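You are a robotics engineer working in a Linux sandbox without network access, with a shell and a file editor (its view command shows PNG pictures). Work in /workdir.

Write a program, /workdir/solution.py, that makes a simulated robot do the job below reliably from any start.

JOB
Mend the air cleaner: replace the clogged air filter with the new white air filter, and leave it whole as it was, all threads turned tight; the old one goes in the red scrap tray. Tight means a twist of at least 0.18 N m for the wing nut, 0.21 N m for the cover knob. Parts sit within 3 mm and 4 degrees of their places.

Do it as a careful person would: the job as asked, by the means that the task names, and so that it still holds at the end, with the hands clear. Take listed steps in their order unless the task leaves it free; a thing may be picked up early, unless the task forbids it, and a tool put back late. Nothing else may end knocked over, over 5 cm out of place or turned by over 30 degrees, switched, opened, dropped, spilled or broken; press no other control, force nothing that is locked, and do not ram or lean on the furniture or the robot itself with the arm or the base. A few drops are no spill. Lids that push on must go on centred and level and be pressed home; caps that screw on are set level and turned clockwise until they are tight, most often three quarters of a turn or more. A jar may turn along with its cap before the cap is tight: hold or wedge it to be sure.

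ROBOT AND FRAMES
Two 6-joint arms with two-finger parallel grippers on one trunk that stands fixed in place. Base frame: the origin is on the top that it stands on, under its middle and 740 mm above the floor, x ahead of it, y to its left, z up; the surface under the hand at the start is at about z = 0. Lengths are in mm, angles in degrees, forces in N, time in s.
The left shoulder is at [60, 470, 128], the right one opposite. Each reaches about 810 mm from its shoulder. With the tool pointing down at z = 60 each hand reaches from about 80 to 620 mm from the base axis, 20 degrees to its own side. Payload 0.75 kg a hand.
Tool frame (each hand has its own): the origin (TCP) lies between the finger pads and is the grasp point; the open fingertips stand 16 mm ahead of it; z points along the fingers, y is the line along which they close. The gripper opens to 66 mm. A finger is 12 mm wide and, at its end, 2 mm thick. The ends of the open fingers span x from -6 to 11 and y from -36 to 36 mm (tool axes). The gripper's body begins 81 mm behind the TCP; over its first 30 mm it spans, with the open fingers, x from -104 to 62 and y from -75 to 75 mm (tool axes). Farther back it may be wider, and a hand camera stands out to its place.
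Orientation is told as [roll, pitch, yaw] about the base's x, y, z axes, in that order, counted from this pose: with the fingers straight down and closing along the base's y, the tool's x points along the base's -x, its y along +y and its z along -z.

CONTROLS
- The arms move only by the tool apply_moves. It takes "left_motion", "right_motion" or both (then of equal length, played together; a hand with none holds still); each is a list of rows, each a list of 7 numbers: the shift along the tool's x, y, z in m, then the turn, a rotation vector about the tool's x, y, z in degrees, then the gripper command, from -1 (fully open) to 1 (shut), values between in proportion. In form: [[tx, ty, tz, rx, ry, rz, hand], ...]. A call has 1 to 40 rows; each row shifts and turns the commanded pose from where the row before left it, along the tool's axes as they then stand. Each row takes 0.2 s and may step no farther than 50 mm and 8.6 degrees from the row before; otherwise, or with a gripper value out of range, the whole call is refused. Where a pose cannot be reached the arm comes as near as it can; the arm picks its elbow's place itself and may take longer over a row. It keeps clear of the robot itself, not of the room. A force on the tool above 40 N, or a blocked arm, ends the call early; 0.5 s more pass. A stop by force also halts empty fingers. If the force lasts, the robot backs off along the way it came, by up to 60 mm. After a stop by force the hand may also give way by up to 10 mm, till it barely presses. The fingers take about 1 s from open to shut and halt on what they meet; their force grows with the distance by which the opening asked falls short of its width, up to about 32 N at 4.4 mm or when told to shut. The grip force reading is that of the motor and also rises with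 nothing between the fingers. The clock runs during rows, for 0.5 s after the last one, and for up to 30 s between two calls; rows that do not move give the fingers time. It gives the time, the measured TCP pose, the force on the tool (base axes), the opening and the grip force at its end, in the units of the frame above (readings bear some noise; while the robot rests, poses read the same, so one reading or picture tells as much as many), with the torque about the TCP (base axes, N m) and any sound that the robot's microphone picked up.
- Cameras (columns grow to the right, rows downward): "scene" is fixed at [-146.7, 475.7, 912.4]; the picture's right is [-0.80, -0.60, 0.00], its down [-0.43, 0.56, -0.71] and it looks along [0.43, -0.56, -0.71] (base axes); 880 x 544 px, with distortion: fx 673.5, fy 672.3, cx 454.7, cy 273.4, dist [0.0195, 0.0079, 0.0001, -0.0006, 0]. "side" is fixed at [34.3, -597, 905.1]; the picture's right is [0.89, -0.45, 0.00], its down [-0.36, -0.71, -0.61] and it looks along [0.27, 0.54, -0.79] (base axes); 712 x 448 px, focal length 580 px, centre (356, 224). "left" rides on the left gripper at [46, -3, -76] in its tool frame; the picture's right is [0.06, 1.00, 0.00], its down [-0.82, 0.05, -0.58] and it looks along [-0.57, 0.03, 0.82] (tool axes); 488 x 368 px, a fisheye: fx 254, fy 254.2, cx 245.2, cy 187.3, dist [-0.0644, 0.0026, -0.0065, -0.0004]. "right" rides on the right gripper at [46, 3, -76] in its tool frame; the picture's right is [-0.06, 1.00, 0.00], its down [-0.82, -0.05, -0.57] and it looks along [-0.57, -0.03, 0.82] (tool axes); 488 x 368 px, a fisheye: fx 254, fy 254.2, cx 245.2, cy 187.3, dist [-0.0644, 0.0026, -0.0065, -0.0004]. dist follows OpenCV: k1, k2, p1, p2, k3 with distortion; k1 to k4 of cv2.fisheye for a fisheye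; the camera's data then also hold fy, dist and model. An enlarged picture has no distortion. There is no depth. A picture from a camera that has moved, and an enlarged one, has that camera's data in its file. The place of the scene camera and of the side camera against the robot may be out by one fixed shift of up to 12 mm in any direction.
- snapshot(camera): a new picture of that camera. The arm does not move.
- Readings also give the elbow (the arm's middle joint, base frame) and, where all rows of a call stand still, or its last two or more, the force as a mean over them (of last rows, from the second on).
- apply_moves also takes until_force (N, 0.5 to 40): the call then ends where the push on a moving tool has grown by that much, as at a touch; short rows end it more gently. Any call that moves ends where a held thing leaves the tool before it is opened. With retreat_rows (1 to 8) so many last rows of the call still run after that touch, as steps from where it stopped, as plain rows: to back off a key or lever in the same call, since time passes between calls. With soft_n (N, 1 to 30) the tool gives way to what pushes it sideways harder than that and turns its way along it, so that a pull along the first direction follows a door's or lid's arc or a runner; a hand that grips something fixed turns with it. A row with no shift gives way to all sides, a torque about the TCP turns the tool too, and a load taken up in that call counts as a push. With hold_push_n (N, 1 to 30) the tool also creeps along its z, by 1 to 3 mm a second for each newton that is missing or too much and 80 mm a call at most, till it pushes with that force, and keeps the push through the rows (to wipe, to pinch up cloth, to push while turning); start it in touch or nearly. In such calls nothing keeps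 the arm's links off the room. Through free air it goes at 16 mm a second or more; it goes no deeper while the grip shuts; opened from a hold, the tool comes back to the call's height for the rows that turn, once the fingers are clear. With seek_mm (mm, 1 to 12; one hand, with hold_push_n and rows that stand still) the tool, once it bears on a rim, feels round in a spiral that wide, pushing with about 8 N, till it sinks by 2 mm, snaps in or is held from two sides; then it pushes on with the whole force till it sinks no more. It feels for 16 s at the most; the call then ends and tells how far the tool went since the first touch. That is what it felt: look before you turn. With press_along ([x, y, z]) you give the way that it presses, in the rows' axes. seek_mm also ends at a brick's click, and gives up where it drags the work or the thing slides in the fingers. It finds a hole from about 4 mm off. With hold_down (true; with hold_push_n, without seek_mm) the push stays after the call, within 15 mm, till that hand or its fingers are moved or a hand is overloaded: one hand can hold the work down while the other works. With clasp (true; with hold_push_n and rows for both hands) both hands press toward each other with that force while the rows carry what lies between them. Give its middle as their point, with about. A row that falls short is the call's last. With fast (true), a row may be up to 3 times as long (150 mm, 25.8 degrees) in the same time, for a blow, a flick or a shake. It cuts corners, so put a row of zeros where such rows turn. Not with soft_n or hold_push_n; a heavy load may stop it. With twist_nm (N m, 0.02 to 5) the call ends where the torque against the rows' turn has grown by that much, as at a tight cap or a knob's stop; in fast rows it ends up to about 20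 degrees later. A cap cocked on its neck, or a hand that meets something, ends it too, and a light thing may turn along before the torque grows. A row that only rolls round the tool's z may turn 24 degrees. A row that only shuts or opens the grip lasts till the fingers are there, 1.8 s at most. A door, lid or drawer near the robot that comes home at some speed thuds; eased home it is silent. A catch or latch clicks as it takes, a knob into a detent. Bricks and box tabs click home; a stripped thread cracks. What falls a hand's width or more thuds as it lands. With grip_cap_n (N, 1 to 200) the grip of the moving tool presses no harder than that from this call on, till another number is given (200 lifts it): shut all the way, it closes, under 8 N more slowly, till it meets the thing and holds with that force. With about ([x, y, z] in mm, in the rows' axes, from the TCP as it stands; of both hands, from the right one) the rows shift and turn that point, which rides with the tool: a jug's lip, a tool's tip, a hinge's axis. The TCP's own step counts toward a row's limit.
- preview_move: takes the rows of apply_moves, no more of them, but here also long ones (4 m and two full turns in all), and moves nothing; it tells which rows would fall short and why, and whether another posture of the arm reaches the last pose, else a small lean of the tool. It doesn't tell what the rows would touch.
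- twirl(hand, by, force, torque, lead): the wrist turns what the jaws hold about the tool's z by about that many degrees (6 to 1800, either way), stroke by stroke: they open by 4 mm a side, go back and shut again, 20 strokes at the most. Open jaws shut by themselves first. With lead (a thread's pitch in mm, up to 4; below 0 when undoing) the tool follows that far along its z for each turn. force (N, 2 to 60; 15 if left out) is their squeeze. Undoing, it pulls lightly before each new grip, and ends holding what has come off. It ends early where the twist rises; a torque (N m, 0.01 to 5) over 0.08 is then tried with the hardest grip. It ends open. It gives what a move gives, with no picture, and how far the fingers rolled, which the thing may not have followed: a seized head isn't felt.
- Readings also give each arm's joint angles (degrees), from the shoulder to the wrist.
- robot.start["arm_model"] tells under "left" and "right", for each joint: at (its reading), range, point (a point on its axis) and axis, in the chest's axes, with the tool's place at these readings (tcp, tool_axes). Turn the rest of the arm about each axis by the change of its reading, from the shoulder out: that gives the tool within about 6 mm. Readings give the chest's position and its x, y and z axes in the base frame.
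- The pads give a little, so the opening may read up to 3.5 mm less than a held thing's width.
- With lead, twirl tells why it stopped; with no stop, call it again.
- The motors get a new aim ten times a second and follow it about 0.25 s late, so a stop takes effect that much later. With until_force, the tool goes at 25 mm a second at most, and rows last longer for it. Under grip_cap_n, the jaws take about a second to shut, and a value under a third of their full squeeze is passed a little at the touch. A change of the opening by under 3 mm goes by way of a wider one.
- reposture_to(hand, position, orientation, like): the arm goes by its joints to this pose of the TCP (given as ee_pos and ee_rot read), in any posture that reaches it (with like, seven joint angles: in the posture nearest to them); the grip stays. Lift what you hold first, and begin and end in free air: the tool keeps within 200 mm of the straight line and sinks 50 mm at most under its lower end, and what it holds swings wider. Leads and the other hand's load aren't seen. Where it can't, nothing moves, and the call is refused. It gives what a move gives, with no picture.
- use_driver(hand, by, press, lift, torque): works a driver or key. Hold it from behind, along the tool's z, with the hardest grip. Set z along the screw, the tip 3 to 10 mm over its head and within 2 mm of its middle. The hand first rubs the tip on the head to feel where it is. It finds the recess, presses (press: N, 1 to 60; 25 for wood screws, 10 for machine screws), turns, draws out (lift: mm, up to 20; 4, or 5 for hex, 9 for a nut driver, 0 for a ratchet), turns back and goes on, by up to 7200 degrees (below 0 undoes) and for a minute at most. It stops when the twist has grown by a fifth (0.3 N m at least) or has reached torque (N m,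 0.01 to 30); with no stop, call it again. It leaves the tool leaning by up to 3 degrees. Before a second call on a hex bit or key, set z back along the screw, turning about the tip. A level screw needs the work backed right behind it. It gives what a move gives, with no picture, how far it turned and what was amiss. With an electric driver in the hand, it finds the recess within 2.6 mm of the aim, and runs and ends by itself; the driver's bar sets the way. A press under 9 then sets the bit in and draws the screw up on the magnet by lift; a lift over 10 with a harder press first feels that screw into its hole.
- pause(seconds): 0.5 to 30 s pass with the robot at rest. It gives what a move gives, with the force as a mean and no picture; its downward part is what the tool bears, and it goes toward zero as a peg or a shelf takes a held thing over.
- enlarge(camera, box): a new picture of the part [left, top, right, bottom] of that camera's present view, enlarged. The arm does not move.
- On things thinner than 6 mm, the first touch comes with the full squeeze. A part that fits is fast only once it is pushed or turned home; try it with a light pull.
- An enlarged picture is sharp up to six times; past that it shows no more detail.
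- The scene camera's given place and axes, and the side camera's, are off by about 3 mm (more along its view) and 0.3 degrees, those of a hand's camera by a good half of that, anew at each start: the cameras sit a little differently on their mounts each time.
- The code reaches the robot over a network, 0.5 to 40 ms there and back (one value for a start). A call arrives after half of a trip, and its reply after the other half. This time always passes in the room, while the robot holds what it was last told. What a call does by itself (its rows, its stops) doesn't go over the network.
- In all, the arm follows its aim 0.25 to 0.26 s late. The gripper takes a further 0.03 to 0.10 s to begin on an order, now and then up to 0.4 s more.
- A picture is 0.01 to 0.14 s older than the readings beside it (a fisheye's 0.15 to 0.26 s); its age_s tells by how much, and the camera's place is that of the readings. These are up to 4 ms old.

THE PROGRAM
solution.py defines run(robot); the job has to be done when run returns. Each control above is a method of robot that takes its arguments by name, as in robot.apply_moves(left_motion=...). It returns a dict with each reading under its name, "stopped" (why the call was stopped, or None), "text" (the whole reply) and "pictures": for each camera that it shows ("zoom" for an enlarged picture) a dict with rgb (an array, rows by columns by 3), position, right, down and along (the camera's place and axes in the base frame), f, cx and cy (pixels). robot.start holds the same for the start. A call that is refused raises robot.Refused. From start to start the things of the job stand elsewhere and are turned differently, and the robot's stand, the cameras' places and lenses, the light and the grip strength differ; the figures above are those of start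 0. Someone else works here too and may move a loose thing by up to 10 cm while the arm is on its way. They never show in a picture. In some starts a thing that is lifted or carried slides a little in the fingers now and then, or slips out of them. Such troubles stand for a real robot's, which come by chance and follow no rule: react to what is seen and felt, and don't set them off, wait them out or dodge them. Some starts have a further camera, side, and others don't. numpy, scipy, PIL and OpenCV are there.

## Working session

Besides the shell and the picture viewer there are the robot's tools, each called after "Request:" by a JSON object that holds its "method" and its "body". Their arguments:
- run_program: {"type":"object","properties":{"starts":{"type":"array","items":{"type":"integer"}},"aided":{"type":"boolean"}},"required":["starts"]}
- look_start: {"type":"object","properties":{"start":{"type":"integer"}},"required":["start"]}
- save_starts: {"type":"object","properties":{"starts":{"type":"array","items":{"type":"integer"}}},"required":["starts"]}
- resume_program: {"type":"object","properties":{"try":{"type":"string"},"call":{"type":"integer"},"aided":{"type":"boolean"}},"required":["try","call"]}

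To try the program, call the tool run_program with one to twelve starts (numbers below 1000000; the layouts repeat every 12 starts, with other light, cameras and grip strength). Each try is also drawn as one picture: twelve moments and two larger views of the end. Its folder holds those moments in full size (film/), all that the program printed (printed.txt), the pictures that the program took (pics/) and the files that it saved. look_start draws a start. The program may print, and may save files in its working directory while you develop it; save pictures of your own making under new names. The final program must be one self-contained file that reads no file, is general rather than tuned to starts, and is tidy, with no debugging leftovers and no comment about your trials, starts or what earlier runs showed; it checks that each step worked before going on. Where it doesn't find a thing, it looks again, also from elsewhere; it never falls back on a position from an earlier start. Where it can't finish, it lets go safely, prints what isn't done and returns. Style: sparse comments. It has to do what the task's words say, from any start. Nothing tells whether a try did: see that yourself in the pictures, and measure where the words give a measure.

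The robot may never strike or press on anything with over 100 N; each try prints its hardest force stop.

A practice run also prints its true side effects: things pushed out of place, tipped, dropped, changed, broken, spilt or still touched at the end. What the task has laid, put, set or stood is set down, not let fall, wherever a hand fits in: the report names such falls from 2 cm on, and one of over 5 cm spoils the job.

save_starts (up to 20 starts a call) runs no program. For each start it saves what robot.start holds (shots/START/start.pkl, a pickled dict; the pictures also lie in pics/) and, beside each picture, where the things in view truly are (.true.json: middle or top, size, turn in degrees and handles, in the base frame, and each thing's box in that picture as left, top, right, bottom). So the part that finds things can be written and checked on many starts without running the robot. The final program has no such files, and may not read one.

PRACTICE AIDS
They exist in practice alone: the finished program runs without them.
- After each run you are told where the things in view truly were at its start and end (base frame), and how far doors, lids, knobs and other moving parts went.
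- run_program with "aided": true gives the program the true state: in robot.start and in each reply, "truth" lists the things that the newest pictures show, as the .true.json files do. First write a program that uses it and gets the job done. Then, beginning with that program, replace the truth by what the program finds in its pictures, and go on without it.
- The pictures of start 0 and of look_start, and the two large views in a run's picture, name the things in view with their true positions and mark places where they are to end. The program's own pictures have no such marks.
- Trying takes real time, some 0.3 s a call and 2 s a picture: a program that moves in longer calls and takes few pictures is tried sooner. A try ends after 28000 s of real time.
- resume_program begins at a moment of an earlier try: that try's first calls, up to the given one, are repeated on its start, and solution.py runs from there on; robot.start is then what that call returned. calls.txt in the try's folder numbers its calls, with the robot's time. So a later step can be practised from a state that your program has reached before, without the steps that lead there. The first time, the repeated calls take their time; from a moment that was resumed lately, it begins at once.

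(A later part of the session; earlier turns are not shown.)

```bash
cd /workdir && ls && wc -l src/*.py && cat build.py
```

```text
__pycache__
an1.py
ba.py
build.py
devtail.py
dv.py
ed.py
ex_t.py
lg.sh
lib.py
mont.py
pics
rect.py
runs
shots
solution.py
src
src_013
src_017
start0
sv.py
t1.py
t10.py
t11.py
t12.py
t13.py
t14.py
t15.py
t16.py
t17.py
t18.py
t19.py
t2.py
t20.py
t21.py
t22.py
t23.py
t24.py
t25.py
t26.py
t27.py
t28.py
t29.py
t3.py
t4.py
t5.py
t6.py
t7.py
t8.py
t9.py
trk.py
  106 src/a_geom.py
   75 src/b_models.py
  184 src/c_vision.py
   53 src/c_zmap.py
  202 src/d_hand.py
  553 src/e_job.py
 1173 total
import glob,sys
s=''.join(open(f).read() for f in sorted(glob.glob('/workdir/src/*.py')))
if 'final' not in sys.argv:
    s+=open('/workdir/devtail.py').read()
    for a in sys.argv[1:]: s+=f'\n_STATE = {open(a,"rb").read()!r}\n' if a.endswith('.z') else open(a).read()
open('/workdir/solution.py','w').write(s)
compile(s,'solution.py','exec')
```

```bash
cd /workdir && cat src/a_geom.py src/b_models.py
```

```text
"""Replace the filter of the air cleaner.

The hand cameras are matched against models of the cleaner and its parts. That tells where a hand truly is and
how a part sits in it, so each part can be brought onto the stud although the arm readings are off.
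Lengths are in mm, angles in degrees, poses are 4 x 4 matrices.
"""
from collections import namedtuple
from contextlib import suppress
from dataclasses import dataclass

import cv2
import numpy as np
from scipy.ndimage import gaussian_filter1d
from scipy.spatial.transform import Rotation

UP = np.array([0.0, 0.0, 1.0])
DOWN = np.diag([-1.0, 1.0, -1.0])


class Failure(Exception):
    """The job cannot go on."""


class Mishap(Exception):
    """A step went wrong and can be tried again."""


# ---------------------------------------------------------------- geometry

def norm(v):
    return np.linalg.norm(v, axis=-1)


def unit(v):
    return v / (norm(v)[..., None] + 1e-12)


def wrap(angle, period=360.0):
    return (angle + period / 2) % period - period / 2


def turn(vector):
    return Rotation.from_rotvec(vector, degrees=True).as_matrix()


def turn_vector(matrix):
    return Rotation.from_matrix(matrix).as_rotvec(degrees=True)


def swing(a, b):
    """The shortest turn that takes direction a to direction b."""
    axis = np.cross(a, b)
    return turn(unit(axis) * np.degrees(np.arctan2(norm(axis), a @ b)))


def bearing(v):
    return np.degrees(np.arctan2(v[1], v[0]))


def pose(position=(0, 0, 0), rotation=np.eye(3)):
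    out = np.eye(4)
    out[:3, :3], out[:3, 3] = rotation, position
    return out


def upright(position, yaw=0.0):
    return pose(position, turn(UP * yaw))


def shifted(frame, shift):
    return pose(frame[:3, 3] + shift, frame[:3, :3])


def inverse(frame):
    return pose(-frame[:3, :3].T @ frame[:3, 3], frame[:3, :3].T)


def carry(frame, points):
    return np.asarray(points, float) @ frame[:3, :3].T + frame[:3, 3]


def apart(a, b):
    """How far two frames lie apart, seen from above."""
    return norm((a - b)[:2, 3])


def tilt_of(frame):
    return np.degrees(np.arccos(min(1.0, abs(frame[2, 2]))))


def nudged(frame, change):
    """The frame shifted, and turned about its own origin, by a change given in the base's axes."""
    return pose(frame[:3, 3] + change[:3], turn(change[3:]) @ frame[:3, :3])


def change_between(start, end):
    return np.r_[end[:3, 3] - start[:3, 3], turn_vector(end[:3, :3] @ start[:3, :3].T)]


def line(start, end, step=30.0):
    """Poses that lead straight from start to end, a row apart."""
    change = change_between(start, end)
    count = int(max(norm(change[:3]) / step, norm(change[3:]) / 7)) + 1
    return [nudged(start, change * (k + 1) / count) for k in range(count)]


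# ---------------------------------------------------------------- models

# Colour of a surface against its surroundings, as weights of red, green and blue.
ANY = np.zeros(3)
LIGHT = np.full(3, 1 / 3)
DARK = -LIGHT
RED = np.array([0.7, -0.7, 0.0])
ORANGE = np.array([0.7, 0.0, -0.7])
BRASS = np.array([0.3, 0.5, -0.8])

# A shape is a list of convex pieces. Later pieces hide earlier ones, and one without colour only hides.
# Brass pieces make one body, with no edges between them.
Piece = namedtuple("Piece", "points colour")


def revolve(*profile, n=60):
    angle = np.arange(n) * 2 * np.pi / n
    return np.vstack([np.c_[r * np.cos(angle), r * np.sin(angle), np.full(n, z)] for r, z in profile])


def block(xs, ys, zs):
    return np.array([(x, y, z) for x in xs for y in ys for z in zs], float)


def lobed(*profile):
    points = revolve(*profile, n=72)
    points[:, :2] *= 1 + 0.08 * np.cos(6 * np.arctan2(points[:, 1:2], points[:, :1]))
    return points


def wing(sign):
    outline = ((7, 2.4), (15.2, 4.6), (16.2, 6), (17.7, 15.4), (17.1, 17.3), (16, 17.9), (11.4, 17.9), (6, 10))
    return np.array([(sign * x, y, z) for y in (-1.85, 1.85) for x, z in outline])


def fingers(width):
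    outline = ((8, 0, 17), (-1.2, 0, 17), (-14, 0, -58), (13, 0, -58), (9, 3, 17), (17, 45, -25), (-14, 45, -58))
    return [Piece(np.array([(x, sign * (width / 2 + y), z) for x, y, z in outline]), None) for sign in (-1, 1)]


def fingertips(width):
    """The tips and far edges of the fingers' inner faces, which stand out against the bench."""
    outline = ((8, 17), (-1.2, 17), (-6.3, -15), (8, -15))
    faces = [Piece(np.array([(x, y, z) for x, z in outline]), DARK) for y in (-width / 2, width / 2)]
    return faces + fingers(width + 3)


def placed(shape, frame):
    return [Piece(carry(frame, points), colour) for points, colour in shape]


def blank(shape):
    return [Piece(points, None) for points, _ in shape]


STUD_TIP = 172.5
BASE = [Piece(block((-50, 50), (-120, 70), (0, 6)), ORANGE),
        Piece(block((-38, 38), (-105, -92), (6, 65)), None),
        Piece(block((-29, 29), (-93, 0), (20, 58)), None),
        Piece(revolve((45, 68), (45, 78)), DARK)]
STUD = [Piece(revolve((3, 160), (3, 171.5), (1.9, STUD_TIP), n=20), ANY), Piece(revolve((1.9, STUD_TIP)), ANY)]
FILTER_BODY = [Piece(revolve((27, 0), (27, 2)), ANY), Piece(revolve((25, 3), (25, 47)), None)]
OLD_FILTER = FILTER_BODY + [Piece(revolve((27, 48), (27, 50)), ANY), Piece(revolve((15.3, 50)), ANY)]
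NEW_FILTER = FILTER_BODY + [Piece(revolve((27, 48), (27, 50)), LIGHT), Piece(revolve((15.3, 50)), DARK)]
PLATE = [Piece(revolve((28, 0), (28, 2)), ANY), Piece(revolve((11, 2), (11, 13)), ANY),
         Piece(revolve((11, 13)), ANY), Piece(revolve((4.5, 13)), ANY)]
NUT = [Piece(revolve((7.8, 0), (6.9, 10.1)), BRASS), Piece(revolve((4.2, 10.1)), -BRASS),
       Piece(wing(1), BRASS), Piece(wing(-1), BRASS)]
COVER = [Piece(revolve((39.9, 0), (39.9, 64), (36.5, 68)), RED), Piece(revolve((39.9, 64)), ANY),
         Piece(revolve((26, 67.5), (26, 86.7), (24.5, 88)), ANY), Piece(revolve((4, 88)), DARK)]
KNOB = [Piece(lobed((14.9, 8.6), (14.8, 18.3), (12.7, 21)), ANY), Piece(revolve((6.25, 21)), ORANGE),
        Piece(revolve((3.2, 21)), DARK)]
TRAY = [Piece(np.vstack([revolve((8, 0), (12, 35), n=24) + at for at in block((-47, 47), (-62, 62), [0])]), RED)]
```

```bash
cd /workdir && cat src/c_vision.py src/c_zmap.py
```

```text
# ---------------------------------------------------------------- vision

def white_balance(rgb):
    """Channel gains that make the bench grey."""
    pixels = rgb[::3, ::3].reshape(-1, 3) + 1.0
    level = pixels.mean(1)
    pixels = pixels[(level >= np.percentile(level, 55)) & (level <= np.percentile(level, 97))]
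    chroma = pixels / pixels.mean(1, keepdims=True)
    grey = np.median(chroma, 0)
    for _ in range(3):
        spread = np.abs(chroma - grey).max(1)
        grey = np.median(chroma[spread <= np.median(spread)], 0)
    return 1 / grey


def camera_pose(picture):
    u, _, v = np.linalg.svd(np.array([picture["right"], picture["down"], picture["along"]], float).T)
    return pose(picture["position"], u @ v)


class View:
    """A picture with its lens and the pose of its camera."""

    def __init__(self, picture, gains, frame):
        self.image = (picture["rgb"] * gains).astype(np.float32)
        self.frame = frame
        self.focal = np.array([picture["f"], picture.get("fy", picture["f"])])
        self.centre = np.array([picture["cx"], picture["cy"]]) - 0.5
        self.fisheye = picture.get("model") == "fisheye"
        self.dist = np.zeros(5)
        self.dist[:len(picture.get("dist", ()))] = picture.get("dist", ())
        self.size = np.array(self.image.shape[1::-1])
        self.hidden = np.zeros(self.size[::-1], np.uint8)

    def project(self, points):
        local = carry(inverse(self.frame), points)
        k = self.dist
        if self.fisheye:
            radius = norm(local[..., :2]) + 1e-9
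            t = np.minimum(np.arctan2(radius, local[..., 2]), 1.3)
            flat = local[..., :2] * (t * np.polyval([k[3], k[2], k[1], k[0], 1], t * t) / radius)[..., None]
        else:
            flat = local[..., :2] / np.maximum(local[..., 2:], 1.0)
            flat = flat * np.polyval([k[4], k[1], k[0], 1], np.minimum((flat ** 2).sum(-1), 1.0))[..., None]
        return np.clip(self.centre + self.focal * flat, -2e4, 2e4)

    def inside(self, pixels, margin=3):
        ok = ((pixels >= margin) & (pixels <= self.size - 1 - margin)).all(-1)
        return ok & (norm((pixels - self.centre) / self.focal) < 0.98) if self.fisheye else ok

    def pick(self, image, pixels):
        pixels = np.clip(np.rint(pixels), 0, self.size - 1).astype(int)
        return image[pixels[..., 1], pixels[..., 0]]

    def sample(self, pixels, image=None):
        pixels = pixels.astype(np.float32)
        return cv2.remap(self.image if image is None else image, pixels[..., 0], pixels[..., 1], cv2.INTER_LINEAR,
                         borderMode=cv2.BORDER_REPLICATE)

    def outline(self, points):
        """Indices and pixels of the points that bound a convex piece."""
        pixels = self.project(points)
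        order = cv2.convexHull(pixels.astype(np.float32), returnPoints=False)[:, 0]
        return order, pixels[order]

    def hide(self, shape, mask=None):
        """Adds the pixels that a shape covers to a mask."""
        mask = self.hidden if mask is None else mask
        for points, _ in shape:
            hull = np.rint(self.outline(points)[1]).astype(np.int32)
            cv2.fillConvexPoly(mask, hull, 1)
            cv2.polylines(mask, [hull], True, 1, 3)


def model_edges(view, shape, frame, masked=True):
    """Visible edge samples of a shape: its own points, pixels, outward normals and colours of the inside."""
    mask, found = view.hidden * np.uint8(masked), []
    for points, colour in shape[::-1]:
        solid = carry(frame, points)
        if colour is not None:
            order, corners = view.outline(solid)
            sides = np.roll(corners, -1, 0) - corners
            run = np.r_[0, np.cumsum(norm(sides))]
            at = np.linspace(0, run[-1], int(np.clip(run[-1] / 4, 8, 200)), endpoint=False)
            samples = np.column_stack([np.interp(at, run, c) for c in points[np.r_[order, order[0]]].T])
            normals = unit(sides[np.searchsorted(run[:-1], at, "right") - 1])[:, ::-1] * [1, -1]
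            pixels = view.project(carry(frame, samples))
            ok = view.inside(pixels, 5) & (view.pick(mask, pixels) == 0)
            if colour is BRASS:
                body = np.zeros_like(mask)
                view.hide(placed([p for p in shape if p.colour is BRASS and p.points is not points], frame), body)
                ok &= view.pick(body, pixels) == 0
            found.append((samples[ok], pixels[ok], normals[ok], np.tile(colour, (ok.sum(), 1))))
        view.hide([Piece(solid, None)], mask)
    return [np.concatenate(column) for column in zip(*found)]


def contrast(difference, colours):
    return np.where(colours.any(-1), (difference * colours).sum(-1), norm(difference) / 1.7)


def nearest_edges(view, pixels, normals, colours, reach):
    """Offset and strength of the best matching picture edge along each normal."""
    steps = np.arange(-reach - 3, reach + 3.01, 0.5)
    line = pixels[:, None] + steps[None, :, None] * normals[:, None]
    along = (normals[:, ::-1] * [1, -1])[:, None]
    profile = sum(view.sample(line + k * along) for k in (-1.5, 0, 1.5)) / 3
    slope = 2 * gaussian_filter1d(profile, 1.6, axis=1, order=1)
    edge = contrast(-slope, colours[:, None])
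    peak = (edge >= np.roll(edge, 1, 1)) & (edge > np.roll(edge, -1, 1)) & (np.abs(steps) <= reach)
    score = np.where(peak, edge * (1 - 0.5 * (steps / reach) ** 2), -1)
    best, rows = np.clip(score.argmax(1), 1, len(steps) - 2), np.arange(len(pixels))
    a, b, c = (edge[rows, best + k] for k in (-1, 0, 1))
    return steps[best] + 0.25 * np.clip((a - c) / (a - 2 * b + c - 1e-9), -1, 1), np.where(score[rows, best] > 0, b, 0)


Match = namedtuple("Match", "frame quality")
FAIR, GOOD, SURE = 0.45, 0.6, 0.78


def fit(view, shape, guess, slack, reach=16):
    """The pose near guess at which the shape's edges lie on those of an enlarged picture.

    slack tells how far the guess may be off along and about the shape's axes, reach the same in pixels.
    quality is the share of the visible edges that were met.
    """
    pivot = UP * 0.75 * max(points[:, 2].max() for points, _ in shape)
    stiffness = np.diag(0.7 / np.square(slack))
    frame, total = guess, np.zeros(6)
    for span in [*np.geomspace(reach, 3, 2 + int(2 * np.log2(reach / 3))), 3]:
        points, pixels, normals, colours = model_edges(view, shape, frame)
        if len(points) < 15:
            return Match(guess, 0.0)
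        offset, strength = nearest_edges(view, pixels, normals, colours, span)
        pull = np.stack([((view.project(carry(frame, points + 0.1 * e)) - pixels) * normals).sum(1) * 10
                         for e in np.eye(3)], 1)
        jacobian = np.c_[pull, np.radians(np.cross(points - pivot, pull))]
        trust, miss = np.clip((strength - 1) / 4, 0, 1), offset
        for scale in np.geomspace(span / 2, span / 7, 6):
            weighted = jacobian.T * (trust / (1 + (miss / scale) ** 2) * (3 / span) ** 1.5)
            step = np.linalg.solve(weighted @ jacobian + stiffness, weighted @ offset - stiffness @ total)
            miss = offset - jacobian @ step
        total += step
        frame = frame @ pose(pivot + step[:3], turn(step[3:])) @ pose(-pivot)
    return Match(frame, np.mean((np.abs(miss) < 1.0) & (strength > 1.5)))


def best(matches):
    return max(matches, key=lambda match: match.quality)


def best_fit(view, shape, guesses, slack, reach=16):
    return best(fit(view, shape, guess, slack, reach) for guess in guesses)


def scan(view, shape, area, step, yaws=(0,), wanted=None, keep=4):
    """The upright poses within area (two corners on the bench) at which the picture is most like the shape."""
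    offsets = block(np.arange(-10, 11) * step, np.arange(-10, 11) * step, [0])
    smooth, found = cv2.GaussianBlur(view.image, (0, 0), 1.2), []
    for seed in block(*(np.arange(low + 10 * step, high + 10 * step, 21 * step) for low, high in zip(*area)), [0]):
        centre = view.project(seed)
        if not view.inside(centre, -40):
            continue
        if wanted is not None and (view.pick(view.image, view.project(seed + offsets + 30 * UP)) @ wanted).max() < 20:
            continue
        gap = 1 + 0.7 * step * view.focal[0] / norm(seed - view.frame[:3, 3])
        for yaw in yaws:
            frame = upright(seed, yaw)
            edges = model_edges(view, shape, frame, masked=False)
            if len(edges[0]) < 15:
                continue
            points, _, normals, colours = (column[::1 + len(edges[0]) // 70] for column in edges)
            pixels = view.project(carry(frame, points) + offsets[:, None])
            seen = view.inside(pixels) & (view.pick(view.hidden, pixels) == 0)
            difference = view.sample(pixels - gap * normals, smooth) - view.sample(pixels + gap * normals, smooth)
            score = (np.clip(contrast(difference, colours) / 15, -0.5, 1) * seen).mean(1)
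            found.append((score.max(), shifted(frame, offsets[score.argmax()])))
    kept = []
    for _, frame in sorted(found, key=lambda item: -item[0]):
        if sum(apart(frame, other) < 4 * step for other in kept) < min(len(yaws), 2):
            kept.append(frame)
    return kept[:keep]


def bare_bench(view):
    """The pixels that show nothing but the bench top."""
    image = cv2.GaussianBlur(view.image, (0, 0), 1.3) + 5
    level = image.mean(2)
    rough = np.hypot(*np.gradient(np.log(level))) > 0.016
    plain = ~rough & (np.ptp(image, axis=2) < 0.13 * level)
    count, labels = cv2.connectedComponents(cv2.erode(np.uint8(plain), np.ones((3, 3))), connectivity=4)
    pixels = view.project(block(np.arange(50, 500, 10), np.arange(-500, 500, 10), [0]))
    votes = np.bincount(view.pick(labels, pixels[view.inside(pixels)]), minlength=count + 1)[1:count]
    if votes.sum() < 250:
        return np.zeros(level.shape, bool)
    levels = np.bincount(labels.ravel(), level.ravel())[1:] / np.bincount(labels.ravel())[1:]
    usual = np.median(np.repeat(levels, votes))
    bare = np.r_[False, (votes >= 250) & (np.abs(np.log(levels / usual)) < 0.22)][labels]
    return cv2.morphologyEx(np.uint8(bare & (level > 0.55 * usual)), cv2.MORPH_CLOSE, np.ones((3, 3))) > 0


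class Relief:
    """For each cell of the bench, the height above which some camera has seen free air."""

    STEP = 10
    CORNER = np.array([-150, -700])

    def __init__(self):
        self.cells = block(*(np.arange(low, 700, self.STEP) for low in self.CORNER), [0]).reshape(-1, 140, 3)
        self.top = np.full(self.cells.shape[:2], 270.0)

    def carve(self, view):
        bare = bare_bench(view) & (view.hidden == 0)
        for z in range(0, 270, 15):
            pixels = view.project(self.cells + z * UP)
            free = view.inside(pixels) & view.pick(bare, pixels)
            self.top[free] = np.minimum(self.top[free], z)

    def occupy(self, place, radius, height):
        near = norm((self.cells - place)[..., :2]) < radius
        self.top[near] = np.maximum(self.top[near], height)

    def heights(self, shapes, margin):
        """A lookup of the height of things within margin of points, with these shapes added."""
        top = self.top.copy()
        for points, _ in shapes:
            cells = np.rint((points[:, 1::-1] - self.CORNER[::-1]) / self.STEP).astype(np.int32)
            top = np.maximum(top, cv2.fillConvexPoly(np.zeros_like(top), cv2.convexHull(cells), points[:, 2].max()))
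        size = 2 * round(margin / self.STEP) + 1
        top = cv2.dilate(top, cv2.getStructuringElement(cv2.MORPH_ELLIPSE, (size, size)))

        def lookup(points):
            cells = np.clip(np.rint((points[..., :2] - self.CORNER) / self.STEP), 0, np.array(top.shape) - 1)
            return top[cells[..., 0].astype(int), cells[..., 1].astype(int)]
        return lookup
```

```bash
cd /workdir && cat src/d_hand.py
```

```text
# ---------------------------------------------------------------- hands

OPEN = 66.0
ARM_REACH = 598.0
WRIST_SPAN = 158.0
WRIST_CENTRE = np.array([0.0, 0.0, -200.0])
LOOK_BOX = [120, 0, 370, 250]
# Points on the underside of the fingers and of the gripper's body, in the tool's frame.
HAND_HULL = np.vstack([block((-6, 11), (-36, 36), [16]), block((-15, 15), (-56, 56), [-15]),
                       block((-15, 15), (-75, 75), [-45]), block(np.linspace(-104, 62, 7), (-75, -25, 25, 75), [-81])])


class Hand:
    """One arm. Its pose is its reading put right by what its camera has seen."""

    def __init__(self, robot, side):
        start = robot.start
        self.robot, self.side = robot, side
        self.shoulder = np.add(start["chest position"], start["arm_model"][side]["point"][1])
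        self.note(start)
        self.aim = self.reading
        self.home = pose(self.shoulder * [1, 1, 0] + [240, 0, 330], DOWN)
        self.opening = OPEN
        self.eye = self.given_eye = inverse(self.reading) @ camera_pose(start["pictures"][side])
        self.eye_shifts = []
        self.gains = None
        self.error = np.zeros(6)
        self.lag = np.zeros(6)
        self.part = self.grasp = None
        self.girth, self.slipped = 0.0, False

    def note(self, reply):
        rotation = Rotation.from_euler("xyz", reply[self.side + "_ee_rot"], degrees=True).as_matrix()
        self.reading = pose(reply[self.side + "_ee_pos"], rotation @ DOWN)
        self.width = reply[self.side + "_gripper_width"]
        self.twist = -np.dot(reply[self.side + "_ft_torque"], self.reading[:3, 2])

    def rest(self, seconds=0.6):
        self.note(self.robot.pause(seconds=seconds))

    @property
    def pose(self):
        return nudged(self.reading, self.error)

    @property
    def wrist(self):
        return self.wrist_at(self.reading)

    @property
    def held(self):
        return self.pose @ self.grasp

    def correct(self, view, correction):
        """Takes on that the view was truly taken from a corrected pose."""
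        self.error = change_between(self.reading, correction @ self.pose)
        view.frame = correction @ view.frame

    def distance(self, point):
        return norm((point - self.shoulder)[..., :2])

    def wrist_at(self, frame):
        return wrap(bearing(frame[:3, 3] - self.shoulder) - bearing(-frame[:3, 0]))

    def aim_for(self, target):
        """The command that brings the tool to a true pose, leaning outward if it lies too far off."""
        aim = nudged(nudged(target, -self.error), self.lag)
        axis = unit(np.cross(aim[:3, 3] - self.shoulder, UP))
        for _ in range(45):
            if norm(carry(aim, WRIST_CENTRE) - self.shoulder) > ARM_REACH:
                aim = nudged(aim, np.r_[0, 0, 0, axis])
        return aim

    def follow(self, path, **guard):
        """Moves the aim through these poses. Returns whether the guard stopped it; any other stop is raised."""
        for first in range(0, len(path), 40):
            frames = [self.aim, *path[first:first + 40]]
            steps = [inverse(a) @ b for a, b in zip(frames, frames[1:])]
            rows = [np.r_[s[:3, 3] / 1000, turn_vector(s[:3, :3]), 1 - 2 * self.opening / OPEN].tolist() for s in steps]
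            reply = self.robot.apply_moves(**{self.side + "_motion": rows}, **guard)
            self.note(reply)
            self.aim, stop = frames[-1], reply["stopped"]
            if stop and "now the measured" in reply["text"]:
                self.aim = self.reading
            elif stop:
                passed = [frame for a, b in zip(frames, frames[1:]) for frame in line(a, b, 0.3)]
                self.aim = min(passed, key=lambda frame: norm(change_between(frame, self.reading)))
            if self.part and self.width < self.girth - 5:
                self.slipped = True
                raise Mishap(f"the {self.part.name} slipped")
            if stop and "asked" not in stop:
                raise Mishap(f"the {self.side} hand was stopped")
            if stop:
                return True
        return False

    def move(self, target):
        self.follow(line(self.aim, self.aim_for(target), 25 if self.part else 35))

    def rise(self, height):
        self.follow(line(self.aim, shifted(self.aim, UP * height), 10))

    def roll(self, angle, rise=0.0, rate=23.0, **guard):
        count = int(abs(angle) / rate) + 1
        step = pose(-UP * rise / count, turn(UP * angle / count))
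        return self.follow([self.aim @ np.linalg.matrix_power(step, k + 1) for k in range(count)], **guard)

    def turn_to(self, target):
        angle = self.wrist_at(self.aim_for(target)) - self.wrist_at(self.aim)
        if abs(angle) > 12:
            self.roll(angle)

    def approach(self, target, tolerance=0.6):
        """Comes down on the target, each time the same way so that friction acts alike, till it is met."""
        for _ in range(4):
            aim = self.aim_for(target)
            above = shifted(aim, 14 * UP + 4 * unit(np.cross(UP, aim[:3, 3] - self.shoulder)))
            self.follow([*line(self.aim, above, 20), *line(above, aim, 5), aim])
            self.lag = change_between(self.reading, self.aim)
            miss = change_between(self.pose, target)
            if norm(miss * [1, 1, 0.5, 0.5, 0.5, 0.15]) < tolerance:
                break

    def feel(self, rise, force=5.0, way=UP):
        """Goes up or down by so much. Returns whether something held it back on the way."""
        goal = self.pose[2, 3] + rise
        for _ in range(6):
            before = self.pose[2, 3]
            if (goal - before) * np.sign(rise) < 0.8:
                break
            end = shifted(self.aim, way / way[2] * (goal - before))
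            if self.follow([*line(self.aim, end, 5), end], until_force=force) and abs(before - self.pose[2, 3]) < 1:
                return True
        return False

    def twist_to(self, torque):
        """Turns on in small steps till the wrist reads this torque at rest. Returns the highest reading."""
        highest = 0.0
        while highest < torque and self.wrist < WRIST_SPAN + 6:
            self.roll(4)
            self.rest()
            if self.twist < highest - 0.1:
                break
            highest = max(highest, self.twist)
        return highest

    def set_jaws(self, opening):
        self.opening = opening
        self.follow([self.aim])

    def close_on(self, part):
        self.set_jaws(0)
        if not -4.5 < self.width - part.width < 3:
            self.set_jaws(part.clear)
            return False
        self.part, self.grasp, self.girth = part, inverse(self.pose) @ part.frame, self.width
        return True

    def release(self):
        part, self.part = self.part, None
        part.frame = self.held
        self.set_jaws(part.clear)

    def tool_for(self, frame):
        """The pose of the tool that puts the held part at this frame."""
        return frame @ inverse(self.grasp)

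    def view(self, picture):
        if self.gains is None:
            self.gains = white_balance(picture["rgb"])
        view = View(picture, self.gains, self.pose @ self.eye)
        view.hide(placed(fingers(self.width), self.pose))
        return view

    def place_eye(self, picture):
        """Tells from the open fingers in a picture how far the camera sits off its given place."""
        view = View(picture, 1.0, self.given_eye)
        match = fit(view, fingertips(self.width), np.eye(4), (3, 3, 3, 0.02, 0.02, 0.02), 20)
        if match.quality > 0.7:
            self.eye_shifts.append(match.frame[:3, 3])
            self.eye = shifted(self.given_eye, -np.median(self.eye_shifts, 0))

    def look(self):
        """An enlarged picture taken at rest. It also tells how a held part sits in the fingers."""
        self.rest()
        picture = self.robot.enlarge(camera=self.side, box=LOOK_BOX)["pictures"]["zoom"]
        if self.width > OPEN - 1 and len(self.eye_shifts) < 3:
            self.place_eye(picture)
        view = self.view(picture)
        if self.part:
            shape = self.part.shape
            match = fit(view, shape, self.held, (3, 3, 3, 2, 2, 6))
            if match.quality < SURE:
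                yaws = (-25, 0, 25) if self.part.period else (0,)
                slid = [self.pose @ pose((0, 0, z), turn((0, lean, 0))) @ self.grasp @ upright((0, 0, 0), yaw)
                        for z in (0, 5, 10) for lean in (-8, 0, 8) for yaw in yaws]
                other = best_fit(view, shape, slid, (4, 4, 4, 5, 5, 8), 20)
                match = other if other.quality > match.quality + 0.04 else match
            if match.quality >= FAIR:
                self.grasp = inverse(self.pose) @ match.frame
            view.hide(placed(shape, self.held))
        return view
```

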